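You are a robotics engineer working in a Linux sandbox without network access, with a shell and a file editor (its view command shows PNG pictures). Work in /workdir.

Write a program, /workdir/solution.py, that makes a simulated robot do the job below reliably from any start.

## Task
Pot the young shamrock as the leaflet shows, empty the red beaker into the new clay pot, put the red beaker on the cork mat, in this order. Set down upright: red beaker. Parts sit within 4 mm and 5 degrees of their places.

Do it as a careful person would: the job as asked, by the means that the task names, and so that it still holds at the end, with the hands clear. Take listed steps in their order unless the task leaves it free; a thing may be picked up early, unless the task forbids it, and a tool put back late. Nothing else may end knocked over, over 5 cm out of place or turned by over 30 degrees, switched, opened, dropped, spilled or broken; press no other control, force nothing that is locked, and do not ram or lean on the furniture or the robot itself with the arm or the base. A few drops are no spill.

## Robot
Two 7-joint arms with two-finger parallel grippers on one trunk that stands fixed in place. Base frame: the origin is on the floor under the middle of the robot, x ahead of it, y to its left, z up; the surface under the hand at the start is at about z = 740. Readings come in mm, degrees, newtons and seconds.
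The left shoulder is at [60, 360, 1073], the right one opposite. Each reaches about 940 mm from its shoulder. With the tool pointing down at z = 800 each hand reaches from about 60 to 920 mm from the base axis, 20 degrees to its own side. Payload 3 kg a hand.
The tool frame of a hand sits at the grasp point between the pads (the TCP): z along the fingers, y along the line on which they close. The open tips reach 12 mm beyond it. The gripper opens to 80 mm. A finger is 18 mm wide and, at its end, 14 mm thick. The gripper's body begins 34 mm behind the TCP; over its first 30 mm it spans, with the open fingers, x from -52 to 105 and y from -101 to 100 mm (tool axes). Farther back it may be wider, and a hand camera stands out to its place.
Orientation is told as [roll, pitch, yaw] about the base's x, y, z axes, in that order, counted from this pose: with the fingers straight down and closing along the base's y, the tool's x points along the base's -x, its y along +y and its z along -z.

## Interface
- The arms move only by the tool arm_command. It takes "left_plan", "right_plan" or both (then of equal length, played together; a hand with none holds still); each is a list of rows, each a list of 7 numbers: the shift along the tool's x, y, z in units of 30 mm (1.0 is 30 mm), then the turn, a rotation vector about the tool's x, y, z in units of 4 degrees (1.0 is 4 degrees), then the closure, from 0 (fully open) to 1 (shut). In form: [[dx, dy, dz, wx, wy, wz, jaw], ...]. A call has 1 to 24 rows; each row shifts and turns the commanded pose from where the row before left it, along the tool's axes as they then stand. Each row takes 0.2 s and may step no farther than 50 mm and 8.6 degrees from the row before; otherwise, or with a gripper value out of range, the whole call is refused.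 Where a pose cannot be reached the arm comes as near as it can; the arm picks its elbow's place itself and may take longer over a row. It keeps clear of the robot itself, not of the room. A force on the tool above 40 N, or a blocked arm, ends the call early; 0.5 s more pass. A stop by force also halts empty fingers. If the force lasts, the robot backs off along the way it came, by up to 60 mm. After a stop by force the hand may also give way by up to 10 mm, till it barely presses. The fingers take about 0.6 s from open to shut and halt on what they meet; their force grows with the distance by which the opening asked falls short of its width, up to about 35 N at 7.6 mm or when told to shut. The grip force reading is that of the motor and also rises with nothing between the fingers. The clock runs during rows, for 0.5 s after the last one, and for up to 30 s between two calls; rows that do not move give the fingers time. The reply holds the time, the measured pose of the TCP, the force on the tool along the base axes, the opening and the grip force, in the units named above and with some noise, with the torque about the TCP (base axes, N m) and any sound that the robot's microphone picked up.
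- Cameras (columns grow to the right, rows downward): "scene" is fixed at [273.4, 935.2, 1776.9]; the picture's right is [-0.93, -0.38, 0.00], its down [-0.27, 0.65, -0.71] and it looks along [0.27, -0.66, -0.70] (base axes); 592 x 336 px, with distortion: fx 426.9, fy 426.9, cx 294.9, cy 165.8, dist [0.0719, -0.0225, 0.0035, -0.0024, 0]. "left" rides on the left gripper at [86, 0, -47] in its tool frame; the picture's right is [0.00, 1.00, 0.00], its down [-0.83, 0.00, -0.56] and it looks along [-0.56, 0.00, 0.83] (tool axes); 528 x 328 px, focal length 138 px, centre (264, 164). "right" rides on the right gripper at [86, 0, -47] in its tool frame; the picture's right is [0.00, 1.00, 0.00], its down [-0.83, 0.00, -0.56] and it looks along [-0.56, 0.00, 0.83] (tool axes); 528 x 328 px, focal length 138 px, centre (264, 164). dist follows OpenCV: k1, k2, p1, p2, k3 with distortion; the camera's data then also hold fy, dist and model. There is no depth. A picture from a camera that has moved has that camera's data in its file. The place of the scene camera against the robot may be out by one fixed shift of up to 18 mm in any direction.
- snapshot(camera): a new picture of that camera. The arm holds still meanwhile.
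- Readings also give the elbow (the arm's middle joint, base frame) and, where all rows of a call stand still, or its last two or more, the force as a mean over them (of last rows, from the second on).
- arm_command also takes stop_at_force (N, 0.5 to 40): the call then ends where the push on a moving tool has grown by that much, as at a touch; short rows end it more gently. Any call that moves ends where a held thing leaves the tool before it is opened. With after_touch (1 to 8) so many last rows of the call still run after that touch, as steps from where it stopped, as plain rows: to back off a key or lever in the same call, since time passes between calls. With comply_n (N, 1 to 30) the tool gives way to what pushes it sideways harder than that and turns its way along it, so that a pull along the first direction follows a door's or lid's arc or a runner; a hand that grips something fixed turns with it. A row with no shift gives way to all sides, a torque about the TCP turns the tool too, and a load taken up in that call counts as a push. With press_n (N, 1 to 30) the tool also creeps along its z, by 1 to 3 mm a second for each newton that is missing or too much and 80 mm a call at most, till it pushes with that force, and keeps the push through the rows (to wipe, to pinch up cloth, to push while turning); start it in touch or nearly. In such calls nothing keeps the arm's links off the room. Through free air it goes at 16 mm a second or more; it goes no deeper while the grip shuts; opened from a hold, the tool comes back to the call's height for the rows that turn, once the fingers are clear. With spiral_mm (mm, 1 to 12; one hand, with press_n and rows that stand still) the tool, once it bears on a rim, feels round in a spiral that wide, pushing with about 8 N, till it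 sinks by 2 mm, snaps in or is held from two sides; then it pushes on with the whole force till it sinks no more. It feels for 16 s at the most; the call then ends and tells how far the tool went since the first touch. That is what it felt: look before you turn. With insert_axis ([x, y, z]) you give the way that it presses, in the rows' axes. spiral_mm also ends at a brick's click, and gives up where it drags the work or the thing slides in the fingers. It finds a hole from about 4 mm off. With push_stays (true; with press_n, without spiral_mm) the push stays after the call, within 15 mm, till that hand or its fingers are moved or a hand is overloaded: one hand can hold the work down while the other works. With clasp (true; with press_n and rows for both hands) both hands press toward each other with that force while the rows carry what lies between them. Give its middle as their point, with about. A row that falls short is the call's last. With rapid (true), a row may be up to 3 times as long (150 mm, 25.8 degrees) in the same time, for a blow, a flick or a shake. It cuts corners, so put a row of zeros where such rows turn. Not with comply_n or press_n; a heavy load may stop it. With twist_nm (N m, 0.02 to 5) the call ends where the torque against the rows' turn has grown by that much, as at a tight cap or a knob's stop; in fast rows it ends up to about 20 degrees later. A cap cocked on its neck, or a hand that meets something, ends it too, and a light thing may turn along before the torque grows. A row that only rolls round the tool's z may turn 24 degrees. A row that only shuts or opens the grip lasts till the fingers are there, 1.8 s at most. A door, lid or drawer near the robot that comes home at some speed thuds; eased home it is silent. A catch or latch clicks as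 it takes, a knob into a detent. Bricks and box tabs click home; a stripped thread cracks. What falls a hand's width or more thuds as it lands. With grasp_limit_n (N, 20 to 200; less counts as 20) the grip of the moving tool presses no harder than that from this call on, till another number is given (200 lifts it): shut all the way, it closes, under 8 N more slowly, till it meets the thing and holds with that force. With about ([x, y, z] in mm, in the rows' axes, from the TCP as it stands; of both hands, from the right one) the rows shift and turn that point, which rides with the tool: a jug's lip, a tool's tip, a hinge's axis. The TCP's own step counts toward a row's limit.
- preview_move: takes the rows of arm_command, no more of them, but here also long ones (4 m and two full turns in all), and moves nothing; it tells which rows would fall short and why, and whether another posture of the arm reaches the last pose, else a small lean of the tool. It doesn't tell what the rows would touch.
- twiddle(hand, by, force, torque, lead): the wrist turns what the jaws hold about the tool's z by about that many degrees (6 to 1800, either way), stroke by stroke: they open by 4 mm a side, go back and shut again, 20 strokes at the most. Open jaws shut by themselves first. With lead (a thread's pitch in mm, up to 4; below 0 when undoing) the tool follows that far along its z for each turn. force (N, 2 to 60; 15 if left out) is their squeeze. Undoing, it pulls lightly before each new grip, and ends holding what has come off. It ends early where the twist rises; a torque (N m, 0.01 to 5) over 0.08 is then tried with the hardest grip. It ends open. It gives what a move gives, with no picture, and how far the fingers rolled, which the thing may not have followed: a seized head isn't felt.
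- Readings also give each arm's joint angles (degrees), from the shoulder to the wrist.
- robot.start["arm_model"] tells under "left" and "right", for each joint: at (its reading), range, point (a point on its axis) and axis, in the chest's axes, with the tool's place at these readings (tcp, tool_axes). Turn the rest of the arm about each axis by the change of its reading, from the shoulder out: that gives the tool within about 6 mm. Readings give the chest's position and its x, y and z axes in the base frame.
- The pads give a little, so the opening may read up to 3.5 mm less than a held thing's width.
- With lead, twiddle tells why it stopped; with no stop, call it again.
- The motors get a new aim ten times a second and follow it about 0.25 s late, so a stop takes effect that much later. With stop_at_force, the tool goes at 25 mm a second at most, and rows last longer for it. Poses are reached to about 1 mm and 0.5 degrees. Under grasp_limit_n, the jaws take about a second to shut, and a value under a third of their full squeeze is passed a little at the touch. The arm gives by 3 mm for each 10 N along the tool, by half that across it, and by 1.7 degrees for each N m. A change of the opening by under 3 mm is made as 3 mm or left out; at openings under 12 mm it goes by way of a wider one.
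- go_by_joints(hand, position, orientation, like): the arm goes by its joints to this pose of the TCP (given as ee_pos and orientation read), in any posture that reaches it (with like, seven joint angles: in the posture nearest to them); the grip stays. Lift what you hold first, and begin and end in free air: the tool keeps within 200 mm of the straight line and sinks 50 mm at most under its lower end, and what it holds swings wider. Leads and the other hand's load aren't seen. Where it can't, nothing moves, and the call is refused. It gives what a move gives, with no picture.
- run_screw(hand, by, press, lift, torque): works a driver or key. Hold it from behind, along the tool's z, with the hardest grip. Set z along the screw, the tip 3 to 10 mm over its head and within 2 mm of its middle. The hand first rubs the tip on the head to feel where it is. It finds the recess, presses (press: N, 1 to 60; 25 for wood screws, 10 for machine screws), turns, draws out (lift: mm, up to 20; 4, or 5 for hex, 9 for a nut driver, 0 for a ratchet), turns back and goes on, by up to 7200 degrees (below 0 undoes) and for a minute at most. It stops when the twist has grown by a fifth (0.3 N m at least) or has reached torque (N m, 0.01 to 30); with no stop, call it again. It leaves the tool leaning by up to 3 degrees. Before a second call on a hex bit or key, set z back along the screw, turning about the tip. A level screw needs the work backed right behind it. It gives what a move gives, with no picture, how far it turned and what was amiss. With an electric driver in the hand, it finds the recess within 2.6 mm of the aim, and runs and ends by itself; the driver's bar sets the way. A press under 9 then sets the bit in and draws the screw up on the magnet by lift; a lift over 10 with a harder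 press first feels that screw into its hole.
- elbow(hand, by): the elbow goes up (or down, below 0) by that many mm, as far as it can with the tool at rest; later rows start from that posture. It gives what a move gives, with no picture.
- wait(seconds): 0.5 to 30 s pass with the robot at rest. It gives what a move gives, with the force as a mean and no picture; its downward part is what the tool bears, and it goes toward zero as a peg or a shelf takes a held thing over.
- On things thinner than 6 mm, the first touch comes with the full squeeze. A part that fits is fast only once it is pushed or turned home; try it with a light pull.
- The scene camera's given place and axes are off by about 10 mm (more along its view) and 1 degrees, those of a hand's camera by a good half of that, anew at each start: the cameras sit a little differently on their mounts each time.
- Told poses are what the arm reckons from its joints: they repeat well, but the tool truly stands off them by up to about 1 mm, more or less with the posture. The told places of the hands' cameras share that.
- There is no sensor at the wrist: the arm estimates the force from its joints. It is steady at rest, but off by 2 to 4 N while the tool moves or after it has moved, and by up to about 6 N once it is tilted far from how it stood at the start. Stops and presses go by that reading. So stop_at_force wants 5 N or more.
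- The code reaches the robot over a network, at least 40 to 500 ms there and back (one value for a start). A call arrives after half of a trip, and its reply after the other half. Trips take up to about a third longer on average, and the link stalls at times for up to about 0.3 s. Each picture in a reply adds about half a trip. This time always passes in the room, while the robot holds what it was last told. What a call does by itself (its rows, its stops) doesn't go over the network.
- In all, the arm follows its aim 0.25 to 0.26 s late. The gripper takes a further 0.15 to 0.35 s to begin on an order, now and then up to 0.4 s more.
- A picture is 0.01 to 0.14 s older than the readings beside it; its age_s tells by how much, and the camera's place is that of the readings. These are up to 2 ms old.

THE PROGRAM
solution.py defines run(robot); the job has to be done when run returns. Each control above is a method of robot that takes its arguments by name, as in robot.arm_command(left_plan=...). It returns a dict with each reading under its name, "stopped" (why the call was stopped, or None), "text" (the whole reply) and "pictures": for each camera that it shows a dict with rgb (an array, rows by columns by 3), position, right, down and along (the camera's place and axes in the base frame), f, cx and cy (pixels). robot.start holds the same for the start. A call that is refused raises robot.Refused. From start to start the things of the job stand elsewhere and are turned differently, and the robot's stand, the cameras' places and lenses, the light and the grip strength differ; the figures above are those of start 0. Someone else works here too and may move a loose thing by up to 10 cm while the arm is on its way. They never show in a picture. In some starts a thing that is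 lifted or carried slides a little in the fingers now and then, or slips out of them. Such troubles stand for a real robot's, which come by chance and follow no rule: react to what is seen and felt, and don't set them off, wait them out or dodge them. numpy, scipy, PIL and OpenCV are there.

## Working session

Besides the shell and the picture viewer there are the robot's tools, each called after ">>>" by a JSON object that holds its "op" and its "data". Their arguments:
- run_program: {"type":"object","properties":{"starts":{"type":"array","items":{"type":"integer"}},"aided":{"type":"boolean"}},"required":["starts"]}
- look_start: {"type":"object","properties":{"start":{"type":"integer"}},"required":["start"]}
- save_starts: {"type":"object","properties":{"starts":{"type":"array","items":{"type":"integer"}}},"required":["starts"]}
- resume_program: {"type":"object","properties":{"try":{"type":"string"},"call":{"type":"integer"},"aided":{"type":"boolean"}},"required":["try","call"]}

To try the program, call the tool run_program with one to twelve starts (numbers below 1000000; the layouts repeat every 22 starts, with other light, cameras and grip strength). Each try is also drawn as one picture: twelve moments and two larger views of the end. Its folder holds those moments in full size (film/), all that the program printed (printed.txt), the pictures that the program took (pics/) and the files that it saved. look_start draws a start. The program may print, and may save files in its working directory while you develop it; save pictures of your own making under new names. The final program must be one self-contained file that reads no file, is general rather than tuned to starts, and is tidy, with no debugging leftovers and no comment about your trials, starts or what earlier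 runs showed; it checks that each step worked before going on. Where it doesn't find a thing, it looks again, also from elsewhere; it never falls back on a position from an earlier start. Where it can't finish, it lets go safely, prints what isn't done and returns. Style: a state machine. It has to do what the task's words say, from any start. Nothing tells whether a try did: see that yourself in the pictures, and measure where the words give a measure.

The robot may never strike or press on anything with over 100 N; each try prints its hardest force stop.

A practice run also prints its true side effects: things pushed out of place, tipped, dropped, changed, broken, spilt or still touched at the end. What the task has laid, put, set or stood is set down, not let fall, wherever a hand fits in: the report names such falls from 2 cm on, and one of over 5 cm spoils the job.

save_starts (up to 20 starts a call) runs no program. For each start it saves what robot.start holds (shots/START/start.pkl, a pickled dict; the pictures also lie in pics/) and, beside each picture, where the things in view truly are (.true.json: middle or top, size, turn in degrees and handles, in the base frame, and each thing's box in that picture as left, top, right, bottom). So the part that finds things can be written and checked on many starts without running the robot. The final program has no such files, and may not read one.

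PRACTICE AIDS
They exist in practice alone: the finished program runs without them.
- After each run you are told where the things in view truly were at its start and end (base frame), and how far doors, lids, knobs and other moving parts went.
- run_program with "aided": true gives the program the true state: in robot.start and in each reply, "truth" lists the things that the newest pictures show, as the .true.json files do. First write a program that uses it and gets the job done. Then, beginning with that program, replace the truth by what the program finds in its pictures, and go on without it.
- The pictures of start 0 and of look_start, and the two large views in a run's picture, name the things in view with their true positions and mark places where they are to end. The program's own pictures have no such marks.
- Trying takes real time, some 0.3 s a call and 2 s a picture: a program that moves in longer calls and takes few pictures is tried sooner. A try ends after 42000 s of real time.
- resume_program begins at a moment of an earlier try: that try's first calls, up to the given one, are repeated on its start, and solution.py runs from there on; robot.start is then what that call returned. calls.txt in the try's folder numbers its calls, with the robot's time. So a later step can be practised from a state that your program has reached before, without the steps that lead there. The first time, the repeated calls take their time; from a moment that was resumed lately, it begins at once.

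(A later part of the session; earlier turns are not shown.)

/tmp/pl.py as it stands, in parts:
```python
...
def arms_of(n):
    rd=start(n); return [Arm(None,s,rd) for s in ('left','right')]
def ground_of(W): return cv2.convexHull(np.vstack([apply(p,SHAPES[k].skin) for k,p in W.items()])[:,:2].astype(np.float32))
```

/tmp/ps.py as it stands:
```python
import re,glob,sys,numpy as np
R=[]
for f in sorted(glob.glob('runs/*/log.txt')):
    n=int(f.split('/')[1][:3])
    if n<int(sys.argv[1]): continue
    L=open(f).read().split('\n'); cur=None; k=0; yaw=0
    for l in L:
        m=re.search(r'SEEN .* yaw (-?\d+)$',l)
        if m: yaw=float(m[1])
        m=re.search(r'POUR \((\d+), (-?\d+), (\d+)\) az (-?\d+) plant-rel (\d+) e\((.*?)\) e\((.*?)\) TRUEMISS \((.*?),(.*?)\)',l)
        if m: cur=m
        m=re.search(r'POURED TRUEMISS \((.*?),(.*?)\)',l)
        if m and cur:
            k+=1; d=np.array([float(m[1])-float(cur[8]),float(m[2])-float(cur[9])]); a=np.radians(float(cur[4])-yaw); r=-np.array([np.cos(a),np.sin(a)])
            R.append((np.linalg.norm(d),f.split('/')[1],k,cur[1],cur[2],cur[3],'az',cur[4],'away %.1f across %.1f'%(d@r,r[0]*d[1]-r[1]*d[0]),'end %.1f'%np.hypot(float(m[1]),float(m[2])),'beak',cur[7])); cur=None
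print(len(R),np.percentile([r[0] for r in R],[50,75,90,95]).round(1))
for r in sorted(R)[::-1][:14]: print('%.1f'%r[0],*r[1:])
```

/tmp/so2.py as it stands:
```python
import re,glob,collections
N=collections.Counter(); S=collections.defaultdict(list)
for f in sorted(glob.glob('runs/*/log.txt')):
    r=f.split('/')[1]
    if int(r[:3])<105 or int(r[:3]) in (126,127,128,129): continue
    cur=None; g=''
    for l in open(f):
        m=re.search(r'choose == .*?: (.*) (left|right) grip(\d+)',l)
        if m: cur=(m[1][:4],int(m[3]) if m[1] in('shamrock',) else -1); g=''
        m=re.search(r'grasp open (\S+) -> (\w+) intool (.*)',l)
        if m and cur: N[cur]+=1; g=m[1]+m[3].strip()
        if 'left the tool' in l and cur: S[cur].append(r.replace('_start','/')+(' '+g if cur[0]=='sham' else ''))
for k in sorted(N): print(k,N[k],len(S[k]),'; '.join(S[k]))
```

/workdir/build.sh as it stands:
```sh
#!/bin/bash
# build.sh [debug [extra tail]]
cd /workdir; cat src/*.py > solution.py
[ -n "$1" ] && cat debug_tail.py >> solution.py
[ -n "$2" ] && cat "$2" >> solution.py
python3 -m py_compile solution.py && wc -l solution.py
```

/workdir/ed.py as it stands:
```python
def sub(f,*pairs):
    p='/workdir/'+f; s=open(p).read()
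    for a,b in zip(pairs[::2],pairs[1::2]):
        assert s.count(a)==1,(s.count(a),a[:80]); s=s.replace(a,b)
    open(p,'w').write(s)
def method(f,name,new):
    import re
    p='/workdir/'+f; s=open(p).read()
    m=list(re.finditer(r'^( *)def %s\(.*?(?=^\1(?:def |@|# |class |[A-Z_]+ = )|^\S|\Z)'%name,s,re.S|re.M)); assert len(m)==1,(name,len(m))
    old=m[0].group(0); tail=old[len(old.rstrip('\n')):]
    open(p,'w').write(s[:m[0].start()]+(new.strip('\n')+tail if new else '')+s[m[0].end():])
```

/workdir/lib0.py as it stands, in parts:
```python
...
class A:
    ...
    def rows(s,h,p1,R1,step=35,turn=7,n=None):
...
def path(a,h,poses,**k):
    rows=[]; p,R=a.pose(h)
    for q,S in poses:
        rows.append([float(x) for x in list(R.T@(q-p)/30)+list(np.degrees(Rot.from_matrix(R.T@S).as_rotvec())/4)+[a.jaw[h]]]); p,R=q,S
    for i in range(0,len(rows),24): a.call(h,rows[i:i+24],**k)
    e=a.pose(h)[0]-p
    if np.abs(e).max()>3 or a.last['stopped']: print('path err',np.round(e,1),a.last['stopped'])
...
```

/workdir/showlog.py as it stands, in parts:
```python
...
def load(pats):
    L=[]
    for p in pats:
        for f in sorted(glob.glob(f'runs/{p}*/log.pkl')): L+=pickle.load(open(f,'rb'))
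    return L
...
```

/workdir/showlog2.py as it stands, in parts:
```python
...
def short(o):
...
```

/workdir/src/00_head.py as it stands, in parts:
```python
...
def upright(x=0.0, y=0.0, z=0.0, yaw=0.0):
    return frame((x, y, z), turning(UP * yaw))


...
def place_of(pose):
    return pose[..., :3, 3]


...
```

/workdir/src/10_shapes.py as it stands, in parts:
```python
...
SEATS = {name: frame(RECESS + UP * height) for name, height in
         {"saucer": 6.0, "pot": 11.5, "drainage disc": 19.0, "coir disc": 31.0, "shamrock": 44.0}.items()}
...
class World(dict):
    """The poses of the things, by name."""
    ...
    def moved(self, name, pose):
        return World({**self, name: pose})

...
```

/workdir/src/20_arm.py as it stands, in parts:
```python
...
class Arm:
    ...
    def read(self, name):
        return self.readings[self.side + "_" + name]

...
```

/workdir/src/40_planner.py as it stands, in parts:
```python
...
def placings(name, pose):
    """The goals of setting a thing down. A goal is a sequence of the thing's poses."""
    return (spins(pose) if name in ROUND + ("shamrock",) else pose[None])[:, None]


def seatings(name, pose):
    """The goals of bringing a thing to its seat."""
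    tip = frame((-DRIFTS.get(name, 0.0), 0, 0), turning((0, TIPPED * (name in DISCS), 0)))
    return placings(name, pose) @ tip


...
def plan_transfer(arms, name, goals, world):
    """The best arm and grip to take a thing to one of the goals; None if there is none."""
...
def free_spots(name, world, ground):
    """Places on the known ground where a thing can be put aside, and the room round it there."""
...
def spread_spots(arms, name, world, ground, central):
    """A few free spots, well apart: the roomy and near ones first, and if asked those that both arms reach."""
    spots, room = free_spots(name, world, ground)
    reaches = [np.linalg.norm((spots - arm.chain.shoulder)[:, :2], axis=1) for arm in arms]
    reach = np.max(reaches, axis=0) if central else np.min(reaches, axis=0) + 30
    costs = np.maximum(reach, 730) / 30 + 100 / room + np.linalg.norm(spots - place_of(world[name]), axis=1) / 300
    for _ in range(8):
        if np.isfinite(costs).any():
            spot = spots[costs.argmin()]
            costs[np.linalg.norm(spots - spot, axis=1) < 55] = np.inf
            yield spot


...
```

```bash
cd /workdir && python3 - <<'E'
import glob,re,os
seen={}; rows=[]
for d in sorted(glob.glob('runs/1[0-9][0-9]_start*')):
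    n=int(d[5:8]); s=int(d.split('start')[1])
    if n<104 or not os.path.exists(d+'/calls.txt'): continue
    calls=open(d+'/calls.txt').read().split('\n')
    if not calls[0].startswith('1 ') and not calls[0].startswith('0 '): continue
    P=open(d+'/printed.txt').read() if os.path.exists(d+'/printed.txt') else ''
    L=open(d+'/log.txt').read() if os.path.exists(d+'/log.txt') else None
    if L is not None and 'examine v11' not in L: continue
    if L is None and n not in (135,139) and len(calls)<250 and 'Stopped' not in P: continue
    first=s not in seen; seen[s]=1
    slips=L.count('held thing left') if L else -1
    rows.append((n,s,first,slips,P.split('\n')[0][:50]))
print(len(rows),'runs',sum(r[2] for r in rows),'first; aided',sum(r[3]>=0 for r in rows),'with slips',sum(r[3]>0 for r in rows), 'first aided',sum(r[3]>=0 and r[2] for r in rows),'with slips',sum(r[3]>0 and r[2] for r in rows))
for r in rows:
    if r[4]: print(r)
E
python3 /tmp/so2.py; grep -h -B3 -A3 "held thing left" runs/134_start404/log.txt runs/134_start338/log.txt runs/134_start382/log.txt runs/134_start327/log.txt runs/133_start350/log.txt runs/112_start317/log.txt runs/143_start382/log.txt| grep "MOVED sham\|grasp open 3" | cut -c1-170
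```

```text
144 runs 101 first; aided 101 with slips 36 first aided 60 with slips 15
(105, 300, True, -1, 'coir disc: 5 mm off its place')
(106, 0, True, 0, 'shamrock: not done')
(106, 2, True, 1, 'Stopped: cannot find the coir disc')
(106, 6, True, 1, 'Stopped: nowhere to put the label')
(106, 7, True, 0, 'Stopped: nowhere to put the label')
(108, 311, True, 0, 'beaker: 10 mm off its place')
(109, 321, True, 0, 'Stopped: cannot find the label')
(125, 345, True, 1, 'Stopped: cannot find the pot')
(125, 350, True, 1, 'coir disc: 13 mm off its place')
(126, 356, True, 0, 'Stopped: cannot find the pot')
(128, 360, True, 0, 'Stopped: too many tries at the saucer')
(128, 362, True, 1, 'Stopped: cannot find the shamrock')
(128, 367, True, 1, 'Stopped: no way to handle the pot')
(129, 345, False, 2, 'Stopped: -0.02124999999999999 is not a number from')
(129, 362, False, 2, 'Stopped: nowhere to put the pot')
(129, 367, False, 1, "se 'ASIDE %s'%np.round(place_of(job.asides[0,0])))")
(132, 1013, False, 1, 'drainage disc: 8 mm off its place')
(133, 1004, False, 0, 'solution.py:1865: UserWarning: Gimbal lock detecte')
(133, 1013, False, 3, 'solution.py:1865: UserWarning: Gimbal lock detecte')
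(133, 338, False, 0, 'solution.py:1865: UserWarning: Gimbal lock detecte')
(133, 344, False, 0, 'solution.py:1865: UserWarning: Gimbal lock detecte')
(133, 350, False, 1, 'solution.py:1865: UserWarning: Gimbal lock detecte')
(134, 338, False, 2, 'Stopped: no way to handle the coir disc')
(134, 404, True, 1, 'Stopped: cannot find the shamrock')
(135, 1024, True, -1, 'Stopped: nowhere to put the beaker')
(137, 1024, False, -1, "{'right_ee_pos': [561.0, -34.8, 923.0], 'right_ori")
(141, 1033, False, -1, 'wooden pot stand [764.0, -71.0, 750.0] -89.0 0')
(143, 334, False, 2, 'Stopped: cannot find the coir disc')
(143, 338, False, 1, 'Stopped: cannot find the shamrock')
(143, 350, False, 4, 'Stopped: cannot find the label')
('beak', -1) 175 0 
('coir', -1) 110 9 106/2; 109/313; 112/322; 125/350; 133/334; 134/1013; 134/338; 143/334; 143/334
('drai', -1) 115 13 112/313; 112/322; 120/334; 132/1004; 132/1013; 133/1013; 133/1013; 133/1013; 134/327; 134/350; 134/374; 143/1013; 143/350
('labe', -1) 156 1 143/350
('pot', -1) 102 3 109/319; 109/319; 125/345
('sauc', -1) 90 2 132/1014; 143/1024
('sham', 0) 58 3 112/317 34.7[ 1.6 -3.5  2.5]; 133/350 32.0[-1.4  1.5 -0.3]; 143/350 36.7[2.  0.2 0.5]
('sham', 1) 8 0 
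('sham', 2) 53 2 134/327 35.3[14.8  4.4 19.5]; 134/382 
('sham', 6) 11 4 134/338 34.3[-0.8  2.8  2.4]; 134/404 37.7[ 5.1 -1.2  2.2]; 143/338 31.3[-3.1  4.1  5.9]; 143/382 35.7[0.6 2.4 2.3]
('stan', -1) 38 3 106/6; 113/328; 143/350
215.3 #118 grasp open 37.7 -> carry intool [ 5.1 -1.2  2.2] 
254.5 #118 grasp open 34.3 -> carry intool [-0.8  2.8  2.4] 
261.1 #120    MOVED shamrock [746.0, 153.0, 768.0] [ 3. -4. -4.] yaw 3.0 tilt 3 arm_command tcp [-16.  29. 110.] -> [-16.  28. 110.]
262.4 #121    MOVED shamrock [749.0, 149.0, 764.0] [ 2. -2.  1.] yaw 3.0 tilt 5 arm_command tcp [-19.  32. 114.] -> [-20.  32. 114.]
348.6 #187 grasp open 35.3 -> carry intool [14.8  4.4 19.5] 
436.6 #183 grasp open 32.0 -> carry intool [-1.4  1.5 -0.3] 
364.9 #204 grasp open 34.7 -> carry intool [ 1.6 -3.5  2.5] 
213.2 #103 grasp open 35.7 -> carry intool [0.6 2.4 2.3] 
219.7 #105    MOVED shamrock [747.0, 188.0, 765.0] [ 5. -7.  0.] yaw 20.0 tilt 5 arm_command tcp [-22.   3. 115.] -> [-22.   3. 115.]
221.0 #106    MOVED shamrock [752.0, 181.0, 765.0] [ 2. -2.  2.] yaw 5.0 tilt 11 arm_command tcp [-27.  10. 115.] -> [-27.  10. 114.]
```

```bash
cd /workdir && cat /tmp/pl1.py; grep -h "choose.*shamrock.*grip" runs/1[0-4][0-9]_*/log.txt >/dev/null; for d in runs/1[234][0-9]_start*; do [ -f $d/log.txt ] && grep "choose.*shamrock [a-z]* grip.*ASIDE\|choose.*shamrock [a-z]* grip[4567]" $d/log.txt | sed "s/.*choose ==/L$(( ${d##*start} % 22 ))/; s/(.*//" ; done | sed 's/cost[0-9]*//' | sort | uniq -c | sort -k2,2V; grep -v "confirm.*True" runs/134_start404/log.txt | tail -14 | cut -c1-170 | head -7
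```

```text
exec(open('/tmp/pl.py').read())
for n in map(int,sys.argv[1:]):
    W=full(n); arms=arms_of(n); G=ground_of(W); s='%d '%n; t0=time.time()
    if not workable(arms,W,W['stand']):
        T=plan_stand(arms,W,G)
        if T: g=T.goals[0,0]; s+='STAND %s %.0fmm %.0fdeg '%(T.arm.side[0],*apart(g,W['stand'])); W['stand']=g
        else: s+='STAND NONE '
        s+='(%.0fs) '%(time.time()-t0)
    todo=list(SEATS)+['soil','beaker']
    for i,name in enumerate(todo):
        t0=time.time(); thing='beaker' if name=='soil' else name
        goal=W['stand']@SEATS[name] if name in SEATS else shifted(W['mat'],UP*5.6)
        goals=pourings(W) if name=='soil' else seatings(name,goal)
        s+=name[:4]+':'
        for _ in range(6):
            T=plan_step(arms,thing,goals,W,G,[k for k in todo[i:][::-1] if k not in('soil','label')])
            if not T: s+='NONE'; break
            gi=[k for k,g in enumerate(HANDLING[T.name].grips) if np.allclose(g.tool,T.grip)]
            s+='%s%d=%.0f'%(T.arm.side[0],gi[0],T.cost)
            if T.goals is goals:
                if name=='soil':
                    c,q,_=assess_goals(T.arm,'beaker',goals,T.grip,W); c+=posture_change(q,T.joints)
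                    k=next(k for k in np.argsort(c) if deliver(T.arm,T.joints,'beaker',T.start,goals[k],T.grip,W)); s+=str(POURS[k]).replace(' ','')
                break
            W[T.name]=T.goals[0,0]; s+='[%s>%d,%d]'%(T.name[:2],*place_of(W[T.name])[:2])
        s+=' '+('(%.0fs) '%(time.time()-t0) if time.time()-t0>8 else '')
        if name!='soil': W[name]=goal
    print(s,flush=True)
      1 L8 coir disc: shamrock left grip2  ASIDE [680. 200. 740.] 
     12 L8 coir disc: shamrock right grip6  ASIDE [740. 200. 740.] 
      1 L10 coir disc: shamrock right grip0  ASIDE [580. 120. 740.] 
      1 L15 drainage disc: shamrock left grip2  ASIDE [740. 320. 740.] 
      1 L15 drainage disc: shamrock right grip0  ASIDE [580. 140. 740.] 
      1 L15 drainage disc: shamrock right grip0  ASIDE [580. 200. 740.] 
      1 L15 drainage disc: shamrock right grip0  ASIDE [600.  80. 740.] 
      1 L15 pot: shamrock right grip0  ASIDE [580. 200. 740.] 
192.1 #104 examine v36 drainage disc True s0.88/44 e(-1.0,0.4,-0.5) 
192.1 #104 SEEN drainage disc 2.4 seen (0.1,2.2) TRUEMISS (0.4,2.0) z759 tilt0 yaw -92
192.1 #104 choose == coir disc: shamrock right grip6 cost16 ASIDE [740. 200. 740.] (2s cpu)
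215.3 #118 weigh_up v41 True o37.7 priore(2.4,0.3,-0.0 y7 t1/4) s0.89/73 e(0.9,-0.0,-0.6 y7 t1/4) 
215.3 #118 grasp open 37.7 -> carry intool [ 5.1 -1.2  2.2] 
218.5 #119    STOP arm_command stopped in row 11 (right hand): the held thing left the tool; the commanded pose is now th
218.5 #119    MOVED coir disc [857.0, -25.0, 747.0] [13. -2.  0.] yaw 3.0 tilt 0 arm_command tcp [  28. -101.  124.] -> [-66.  89. 144.]
```

```bash
cd /workdir && python3 /tmp/pl1.py 8 10 15; cat > /tmp/l8.py <<'E'
exec(open('/tmp/pl.py').read())
d0=pickle.load(open('/workdir/runs/143_start338/v011.pkl','rb')); G=ground_of(World(d0['world']))
W=World(pickle.load(open('/workdir/runs/143_start338/v029.pkl','rb'))['world']); arms=arms_of(8)
print({k:place_of(p)[:2].round().tolist() for k,p in W.items()})
spots,room=free_spots('shamrock',W,G); d=np.linalg.norm(spots-place_of(W['shamrock']),axis=1)
goals=seatings('coir disc',W['stand']@SEATS['coir disc'])
print(np.round(list(spread_spots(arms,'shamrock',W,G,False)))[:,:2].tolist())
for k in np.argsort(d)[:40]:
    if d[k]<50: continue
    a=upright(*spots[k]); s=plan_transfer(arms,'coir disc',goals,W.moved('shamrock',a)); f=plan_transfer(arms,'shamrock',placings('shamrock',a),W)
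    print(spots[k][:2],'d%.0f room%.0f'%(d[k],room[k]),s and round(s.cost),f and round(f.cost))
E
python3 /tmp/l8.py
```

```text
8 sauc:l1=6 pot:l1=3 drai:l0=6 coir:r6=16[sh>740,200]r11=13 sham:l4=9 labe:l0=8 soil:r0=5(120,-60,65) (25s) beak:r0=3 
10 sauc:r1=6 pot:l1=4 drai:l1=5[dr>560,160]r5=7 (34s) coir:l1=7[co>560,160]r5=7 (23s) sham:r0=3 labe:l0=3[be>560,120]l0=8 soil:r0=4(60,-60,65) (13s) beak:r0=3 
15 STAND r 30mm 0deg (8s) sauc:r1=6 pot:l1=3 drai:l1=6[dr>580,140]r1=6 (34s) coir:l1=5[co>560,160]r1=6 (26s) sham:r0=4 labe:l0=6 soil:r0=8(10,-60,65) (11s) beak:r0=3 
{'saucer': [659.0, -74.0], 'pot': [659.0, -73.0], 'beaker': [706.0, -257.0], 'stand': [643.0, -73.0], 'mat': [732.0, -480.0], 'shamrock': [901.0, -129.0], 'block': [609.0, -264.0], 'label': [609.0, -264.0], 'leaflet': [1002.0, -76.0], 'coir disc': [858.0, -25.0], 'drainage disc': [659.0, -74.0]}
[[740.0, 200.0], [680.0, 200.0], [740.0, 260.0], [620.0, 200.0], [720.0, 140.0], [660.0, 140.0], [600.0, 140.0], [780.0, 300.0]]
[ 900. -180.] d51 room49 13 16
[ 860. -160.] d51 room60 None 16
[ 920. -180.] d54 room29 13 16
[ 880. -180.] d55 room69 None 16
[ 840. -120.] d62 room21 None 16
[ 840. -140.] d62 room41 None 16
[ 860. -180.] d65 room69 None 16
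[ 840. -160.] d68 room48 None 16
[ 900. -200.] d71 room48 13 15
[ 920. -200.] d74 room28 13 16
[ 880. -200.] d74 room68 13 16
[ 840. -180.] d79 room50 15 16
[ 820. -120.] d81 room27 None 16
[ 820. -140.] d82 room27 None 16
[ 860. -200.] d82 room74 13 16
[ 820. -160.] d87 room28 None 16
[ 900. -220.] d91 room47 13 15
[ 920. -220.] d93 room27 13 15
[ 880. -220.] d93 room67 13 16
[ 840. -200.] d94 room55 13 16
[ 820. -180.] d96 room30 15 16
[ 860. -220.] d100 room81 13 16
[ 820. -200.] d108 room36 13 17
[ 840. -220.] d109 room63 13 16
[ 900. -240.] d111 room46 13 16
[ 920. -240.] d113 room26 13 15
[ 880. -240.] d113 room66 13 16
[ 860. -240.] d118 room80 13 16
```

```bash
cd /workdir && python3 - <<'E'
import sys; sys.path.insert(0,'/workdir')
from ed import *
sub('src/40_planner.py',
"""    costs = np.maximum(reach, 730) / 30 + 100 / room + np.linalg.norm(spots - place_of(world[name]), axis=1) / 300
""",
"""    # The shamrock only hangs by its leaves, so its way is kept short.
    ways = np.linalg.norm(spots - place_of(world[name]), axis=1) / (60 if name == "shamrock" else 300)
    costs = np.maximum(reach, 730) / 30 + 100 / room + ways
""")
E
python3 /tmp/l8.py | sed -n 2p; (python3 /tmp/pl1.py 8 0 1 2 3 4 5 6 7 9 10 > /tmp/o1.txt &  python3 /tmp/pl1.py 11 12 13 14 15 16 17 18 19 20 21 > /tmp/o2.txt; wait); cat /tmp/o1.txt /tmp/o2.txt | sed 's/([0-9]*s) //g' | grep "\[sh\|NONE"; cat /tmp/o1.txt /tmp/o2.txt | wc -l
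```

```text
[[840.0, -220.0], [720.0, 140.0], [860.0, -160.0], [740.0, 200.0], [680.0, 180.0], [840.0, -280.0], [660.0, 120.0], [800.0, -320.0]]
8 sauc:l1=6 pot:l1=3 drai:l0=6 coir:r6=16[sh>840,-220]r11=13 sham:r2=5 labe:l0=8 soil:r0=5(120,-60,65) beak:r0=3 
22
```

```bash
cd /workdir && ./build.sh debug
```

```text
1944 solution.py
```

>>> {"op": "run_program", "data": {"starts": [338,404,382,426,448,470], "aided": true}}

```text
start 338: the program ran to its end; ended at 682 s after 315 calls; force stops 0; side effects: none; picture: runs/144_start338/film.png
truly, at the start (base frame, mm): wooden pot stand middle [644.0, -73.0, 750.0], turned -92.0 degrees; yellow name label middle [609.0, -264.0, 769.0], turned -98.0 degrees; glazed saucer middle [855.0, 298.0, 753.0], turned -52.0 degrees; new clay pot middle [633.0, 181.0, 783.0], turned 176.0 degrees; drainage disc middle [805.0, 76.0, 746.0], turned 131.0 degrees; coir disc middle [857.0, -25.0, 747.0], turned -115.0 degrees; young shamrock middle [901.0, -130.0, 763.0], turned -116.0 degrees; red beaker middle [705.0, -257.0, 810.0], turned -72.0 degrees; cork mat top [732.0, -480.0, 745.0], turned -73.0 degrees; little label block middle [609.0, -264.0, 750.0], turned -98.0 degrees
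truly, at the end (base frame, mm): wooden pot stand middle [644.0, -73.0, 750.0], turned -92.0 degrees; yellow name label middle [556.0, -69.0, 769.0], turned -92.0 degrees; glazed saucer middle [660.0, -73.0, 759.0], turned -111.0 degrees; new clay pot middle [660.0, -73.0, 795.0], turned 175.0 degrees; young shamrock middle [659.0, -75.0, 807.0], turned -56.0 degrees; red beaker middle [732.0, -481.0, 816.0], turned 143.0 degrees; cork mat top [732.0, -480.0, 745.0], turned -73.0 degrees
truly, parts that move: fourth young leaf tuft turns from -45 (shut) to 60 (open) degrees: 0 at the start, -30.4 to 0 on the way, -0.3 at the end; fifth young leaf tuft turns from -45 (shut) to 60 (open) degrees: 0 at the start, -28.6 to 0 on the way, -0.4 at the end; third young leaf tuft turns from -45 (shut) to 60 (open) degrees: 0 at the start, 0 to 7.2 on the way, 0.3 at the end; first young leaf tuft turns from -45 (shut) to 60 (open) degrees: 0 at the start, -17.4 to 0 on the way, -0.5 at the end; second young leaf tuft turns from -45 (shut) to 60 (open) degrees: 0 at the start, -17.9 to 0 on the way, -0.6 at the end

start 404: the program ran to its end; ended at 863 s after 474 calls; force stops 0; side effects: something was spilt; picture: runs/144_start404/film.png
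truly, at the start (base frame, mm): wooden pot stand middle [644.0, -73.0, 750.0], turned -92.0 degrees; yellow name label middle [609.0, -264.0, 769.0], turned -98.0 degrees; glazed saucer middle [855.0, 298.0, 753.0], turned -52.0 degrees; new clay pot middle [633.0, 181.0, 783.0], turned 176.0 degrees; drainage disc middle [805.0, 76.0, 746.0], turned 131.0 degrees; coir disc middle [857.0, -25.0, 747.0], turned -115.0 degrees; young shamrock middle [901.0, -130.0, 763.0], turned -116.0 degrees; red beaker middle [705.0, -257.0, 810.0], turned -72.0 degrees; cork mat top [732.0, -480.0, 745.0], turned -73.0 degrees
truly, at the end (base frame, mm): wooden pot stand middle [644.0, -73.0, 750.0], turned -92.0 degrees; yellow name label middle [557.0, -70.0, 769.0], turned -92.0 degrees; glazed saucer middle [660.0, -73.0, 759.0], turned -111.0 degrees; new clay pot middle [660.0, -73.0, 795.0], turned 162.0 degrees; coir disc middle [660.0, -75.0, 777.0], turned 24.0 degrees; young shamrock middle [658.0, -74.0, 807.0], turned -57.0 degrees; red beaker middle [733.0, -482.0, 816.0], turned 137.0 degrees; cork mat top [732.0, -480.0, 745.0], turned -73.0 degrees
truly, parts that move: fourth young leaf tuft turns from -45 (shut) to 60 (open) degrees: 0 at the start, -25.2 to 0 on the way, -0 at the end; fifth young leaf tuft turns from -45 (shut) to 60 (open) degrees: 0 at the start, -33.7 to 0.7 on the way, -0.6 at the end; third young leaf tuft turns from -45 (shut) to 60 (open) degrees: 0 at the start, 0 to 1.4 on the way, 0.1 at the end; first young leaf tuft turns from -45 (shut) to 60 (open) degrees: 0 at the start, -21 to 0.7 on the way, -0.3 at the end; second young leaf tuft turns from -45 (shut) to 60 (open) degrees: 0 at the start, -18.9 to 0.1 on the way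, -0.6 at the end

start 382: the program ran to its end; ended at 827 s after 399 calls; force stops 0; side effects: none; picture: runs/144_start382/film.png
truly, at the start (base frame, mm): wooden pot stand middle [644.0, -73.0, 750.0], turned -92.0 degrees; yellow name label middle [609.0, -264.0, 769.0], turned -98.0 degrees; glazed saucer middle [855.0, 299.0, 753.0], turned -51.0 degrees; new clay pot middle [633.0, 181.0, 783.0], turned 176.0 degrees; drainage disc middle [805.0, 76.0, 746.0], turned 131.0 degrees; coir disc middle [857.0, -25.0, 747.0], turned -115.0 degrees; young shamrock middle [901.0, -130.0, 763.0], turned -116.0 degrees; red beaker middle [705.0, -257.0, 810.0], turned -72.0 degrees; cork mat top [732.0, -480.0, 745.0], turned -73.0 degrees; little label block middle [609.0, -264.0, 750.0], turned -98.0 degrees
truly, at the end (base frame, mm): wooden pot stand middle [644.0, -73.0, 750.0], turned -92.0 degrees; yellow name label middle [556.0, -70.0, 769.0], turned -91.0 degrees; glazed saucer middle [659.0, -74.0, 759.0], turned -88.0 degrees; new clay pot middle [659.0, -74.0, 795.0], turned 144.0 degrees; young shamrock middle [659.0, -73.0, 807.0], turned -56.0 degrees; red beaker middle [732.0, -478.0, 816.0], turned 143.0 degrees; cork mat top [732.0, -480.0, 745.0], turned -73.0 degrees
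truly, parts that move: fourth young leaf tuft turns from -45 (shut) to 60 (open) degrees: 0 at the start, -25.5 to 0 on the way, -0.2 at the end; fifth young leaf tuft turns from -45 (shut) to 60 (open) degrees: 0 at the start, -29.2 to 0 on the way, -0.5 at the end; third young leaf tuft turns from -45 (shut) to 60 (open) degrees: 0 at the start, -3.1 to 1.6 on the way, 0.2 at the end; first young leaf tuft turns from -45 (shut) to 60 (open) degrees: 0 at the start, -21.6 to 0 on the way, -0.6 at the end; second young leaf tuft turns from -45 (shut) to 60 (open) degrees: 0 at the start, -18.2 to 0.1 on the way, -0.5 at the end

start 426: the program ran to its end; ended at 879 s after 470 calls; force stops 0; side effects: none; picture: runs/144_start426/film.png
truly, at the start (base frame, mm): wooden pot stand middle [644.0, -73.0, 750.0], turned -92.0 degrees; yellow name label middle [609.0, -264.0, 769.0], turned -98.0 degrees; glazed saucer middle [855.0, 298.0, 753.0], turned -52.0 degrees; new clay pot middle [633.0, 181.0, 783.0], turned 176.0 degrees; drainage disc middle [805.0, 76.0, 746.0], turned 131.0 degrees; coir disc middle [857.0, -25.0, 747.0], turned -115.0 degrees; young shamrock middle [901.0, -130.0, 763.0], turned -116.0 degrees; red beaker middle [705.0, -257.0, 810.0], turned -72.0 degrees; cork mat top [732.0, -480.0, 745.0], turned -73.0 degrees; little label block middle [609.0, -264.0, 750.0], turned -98.0 degrees
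truly, at the end (base frame, mm): wooden pot stand middle [644.0, -73.0, 750.0], turned -92.0 degrees; yellow name label middle [556.0, -69.0, 769.0], turned -92.0 degrees; glazed saucer middle [660.0, -74.0, 759.0], turned -112.0 degrees; new clay pot middle [659.0, -73.0, 795.0], turned 174.0 degrees; young shamrock middle [658.0, -73.0, 807.0], turned -57.0 degrees; red beaker middle [732.0, -478.0, 816.0], turned 116.0 degrees; cork mat top [732.0, -480.0, 745.0], turned -73.0 degrees
truly, parts that move: fourth young leaf tuft turns from -45 (shut) to 60 (open) degrees: 0 at the start, -25.9 to 0 on the way, -0.2 at the end; fifth young leaf tuft turns from -45 (shut) to 60 (open) degrees: 0 at the start, -28.3 to 0 on the way, -0.6 at the end; third young leaf tuft turns from -45 (shut) to 60 (open) degrees: 0 at the start, 0 to 2.5 on the way, 0.3 at the end; first young leaf tuft turns from -45 (shut) to 60 (open) degrees: 0 at the start, -20.7 to 0 on the way, -0.7 at the end; second young leaf tuft turns from -45 (shut) to 60 (open) degrees: 0 at the start, -17.9 to 0 on the way, -0.6 at the end

start 448: the program ran to its end; ended at 719 s after 400 calls; force stops 0; side effects: none; picture: runs/144_start448/film.png
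truly, at the start (base frame, mm): wooden pot stand middle [644.0, -73.0, 750.0], turned -92.0 degrees; yellow name label middle [609.0, -264.0, 769.0], turned -98.0 degrees; glazed saucer middle [855.0, 298.0, 753.0], turned -52.0 degrees; new clay pot middle [633.0, 181.0, 783.0], turned 176.0 degrees; drainage disc middle [805.0, 76.0, 746.0], turned 131.0 degrees; coir disc middle [857.0, -25.0, 747.0], turned -115.0 degrees; young shamrock middle [901.0, -130.0, 763.0], turned -116.0 degrees; red beaker middle [705.0, -257.0, 810.0], turned -72.0 degrees; cork mat top [732.0, -480.0, 745.0], turned -73.0 degrees; little label block middle [609.0, -264.0, 750.0], turned -98.0 degrees
truly, at the end (base frame, mm): wooden pot stand middle [644.0, -73.0, 750.0], turned -92.0 degrees; yellow name label middle [556.0, -71.0, 769.0], turned -92.0 degrees; glazed saucer middle [659.0, -73.0, 759.0], turned -111.0 degrees; new clay pot middle [660.0, -73.0, 795.0], turned 174.0 degrees; young shamrock middle [658.0, -73.0, 807.0], turned -54.0 degrees; red beaker middle [731.0, -481.0, 816.0], turned 156.0 degrees; cork mat top [732.0, -480.0, 745.0], turned -73.0 degrees
truly, parts that move: fourth young leaf tuft turns from -45 (shut) to 60 (open) degrees: 0 at the start, -21.3 to 0 on the way, -0.1 at the end; fifth young leaf tuft turns from -45 (shut) to 60 (open) degrees: 0 at the start, -30.2 to 0.2 on the way, -0.5 at the end; third young leaf tuft turns from -45 (shut) to 60 (open) degrees: 0 at the start, 0 to 1.2 on the way, 0.1 at the end; first young leaf tuft turns from -45 (shut) to 60 (open) degrees: 0 at the start, -20.9 to 0 on the way, -0.7 at the end; second young leaf tuft turns from -45 (shut) to 60 (open) degrees: 0 at the start, -18.2 to 0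 on the way, -0.6 at the end

start 470: the program ran to its end; ended at 633 s after 312 calls; force stops 0; side effects: none; picture: runs/144_start470/film.png
truly, at the start (base frame, mm): wooden pot stand middle [644.0, -73.0, 750.0], turned -92.0 degrees; yellow name label middle [609.0, -264.0, 769.0], turned -98.0 degrees; glazed saucer middle [855.0, 299.0, 753.0], turned -51.0 degrees; new clay pot middle [633.0, 181.0, 783.0], turned 176.0 degrees; drainage disc middle [805.0, 76.0, 746.0], turned 131.0 degrees; coir disc middle [857.0, -25.0, 747.0], turned -115.0 degrees; young shamrock middle [901.0, -130.0, 763.0], turned -116.0 degrees; red beaker middle [705.0, -257.0, 810.0], turned -72.0 degrees; cork mat top [732.0, -480.0, 745.0], turned -73.0 degrees
truly, at the end (base frame, mm): wooden pot stand middle [644.0, -73.0, 750.0], turned -92.0 degrees; yellow name label middle [556.0, -69.0, 769.0], turned -92.0 degrees; glazed saucer middle [659.0, -73.0, 759.0], turned -112.0 degrees; new clay pot middle [660.0, -72.0, 795.0], turned 174.0 degrees; young shamrock middle [658.0, -73.0, 807.0], turned -56.0 degrees; red beaker middle [732.0, -480.0, 816.0], turned 141.0 degrees; cork mat top [732.0, -480.0, 745.0], turned -73.0 degrees
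truly, parts that move: fourth young leaf tuft turns from -45 (shut) to 60 (open) degrees: 0 at the start, -34.9 to 0 on the way, -0.2 at the end; fifth young leaf tuft turns from -45 (shut) to 60 (open) degrees: 0 at the start, -28.5 to 0 on the way, -0.5 at the end; third young leaf tuft turns from -45 (shut) to 60 (open) degrees: 0 at the start, 0 to 9.1 on the way, 0.3 at the end; first young leaf tuft turns from -45 (shut) to 60 (open) degrees: 0 at the start, -16.5 to 0 on the way, -0.4 at the end; second young leaf tuft turns from -45 (shut) to 60 (open) degrees: 0 at the start, -18.4 to 0 on the way, -0.5 at the end
```

```bash
cd /workdir && ./build.sh; for d in runs/144_*; do echo "$d $(cat $d/printed.txt | tr '\n' ';') $(grep END $d/log.txt | python3 -c "
import sys,re,numpy as np
l=sys.stdin.read(); v=np.array(re.findall(r'\((-?[\d.]+),(-?[\d.]+)\)',l),float); print(l.split('END')[0],np.linalg.norm(v,axis=1).round(1).tolist())")"; grep "choose.*shamrock [rl]\|held thing left\|MOVED sham" $d/log.txt | cut -c1-130; done; python3 /tmp/ps.py 144 | head -4
```

```text
1826 solution.py
runs/144_start338  681.9 #315  [0.6, 0.6, 1.2, 1.7, 1.7, 1.1, 1.0]
194.3 #89 choose == coir disc: shamrock right grip6 cost16 ASIDE [ 840. -220.  740.] (3s cpu)
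302.9 #146 choose == shamrock: shamrock right grip0 cost3  (0s cpu)
runs/144_start382  827.3 #399  [1.1, 1.1, 1.6, 1.2, 1.1, 0.6, 2.0]
 93.6 #39    STOP arm_command stopped in row 5 (left hand): the held thing left the tool; the commanded pose is now the 
251.2 #117 choose == coir disc: shamrock right grip6 cost16 ASIDE [ 840. -220.  740.] (2s cpu)
284.1 #136    MOVED shamrock [840.0, -218.0, 764.0] [ 3.  4. -1.] yaw 9.0 tilt 0 arm_command tcp [-12.   8.  86.] -> [-12.   8.  8
434.1 #212 choose == shamrock: shamrock right grip0 cost3  (0s cpu)
475.6 #235 choose == shamrock: shamrock right grip0 cost2  (1s cpu)
runs/144_start404  862.8 #474  [0.6, 0.6, 1.8, 1.4, 2.1, 0.4, 2.2]
248.7 #131 choose == coir disc: shamrock right grip6 cost16 ASIDE [ 840. -220.  740.] (2s cpu)
340.5 #182 choose == shamrock: shamrock right grip0 cost3  (0s cpu)
376.9 #204    MOVED shamrock [660.0, -75.0, 809.0] [-4. -4. -2.] yaw -5.0 tilt 0 arm_command tcp [  8. -11.  82.] -> [  8. -11.  8
382.5 #208 choose == shamrock: shamrock right grip0 cost2  (1s cpu)
runs/144_start426  879.3 #470  [0.4, 1.1, 1.1, 0.6, 2.1, 1.1, 2.0]
227.9 #120 choose == coir disc: shamrock right grip6 cost16 ASIDE [ 840. -220.  740.] (2s cpu)
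426.9 #232 choose == shamrock: shamrock right grip0 cost3  (0s cpu)
runs/144_start448  719.1 #400  [1.1, 0.6, 2.4, 4.2, 2.1, 1.2, 1.4]
286.9 #167 choose == coir disc: shamrock right grip6 cost16 ASIDE [ 820. -240.  740.] (2s cpu)
362.8 #214 choose == shamrock: shamrock right grip0 cost4  (0s cpu)
396.7 #236 choose == shamrock: shamrock right grip0 cost2  (1s cpu)
runs/144_start470  633.2 #312  [1.1, 1.6, 1.6, 1.1, 2.1, 1.1, 0.0]
182.1 #89 choose == coir disc: shamrock right grip6 cost16 ASIDE [ 840. -220.  740.] (3s cpu)
277.6 #143 choose == shamrock: shamrock right grip0 cost3  (0s cpu)
12 [0.  1.  1.  1.2]
1.4 144_start382 1 60 -90 65 az 4 away 1.0 across -1.0 end 1.1 beak -0.3,-0.4,-0.3
1.0 144_start470 2 300 -90 65 az -116 away 0.9 across 0.4 end 2.1 beak 0.1,-0.1,1.5
1.0 144_start470 1 60 -90 65 az 3 away 1.0 across -0.1 end 2.1 beak -0.6,-0.4,1.1
```

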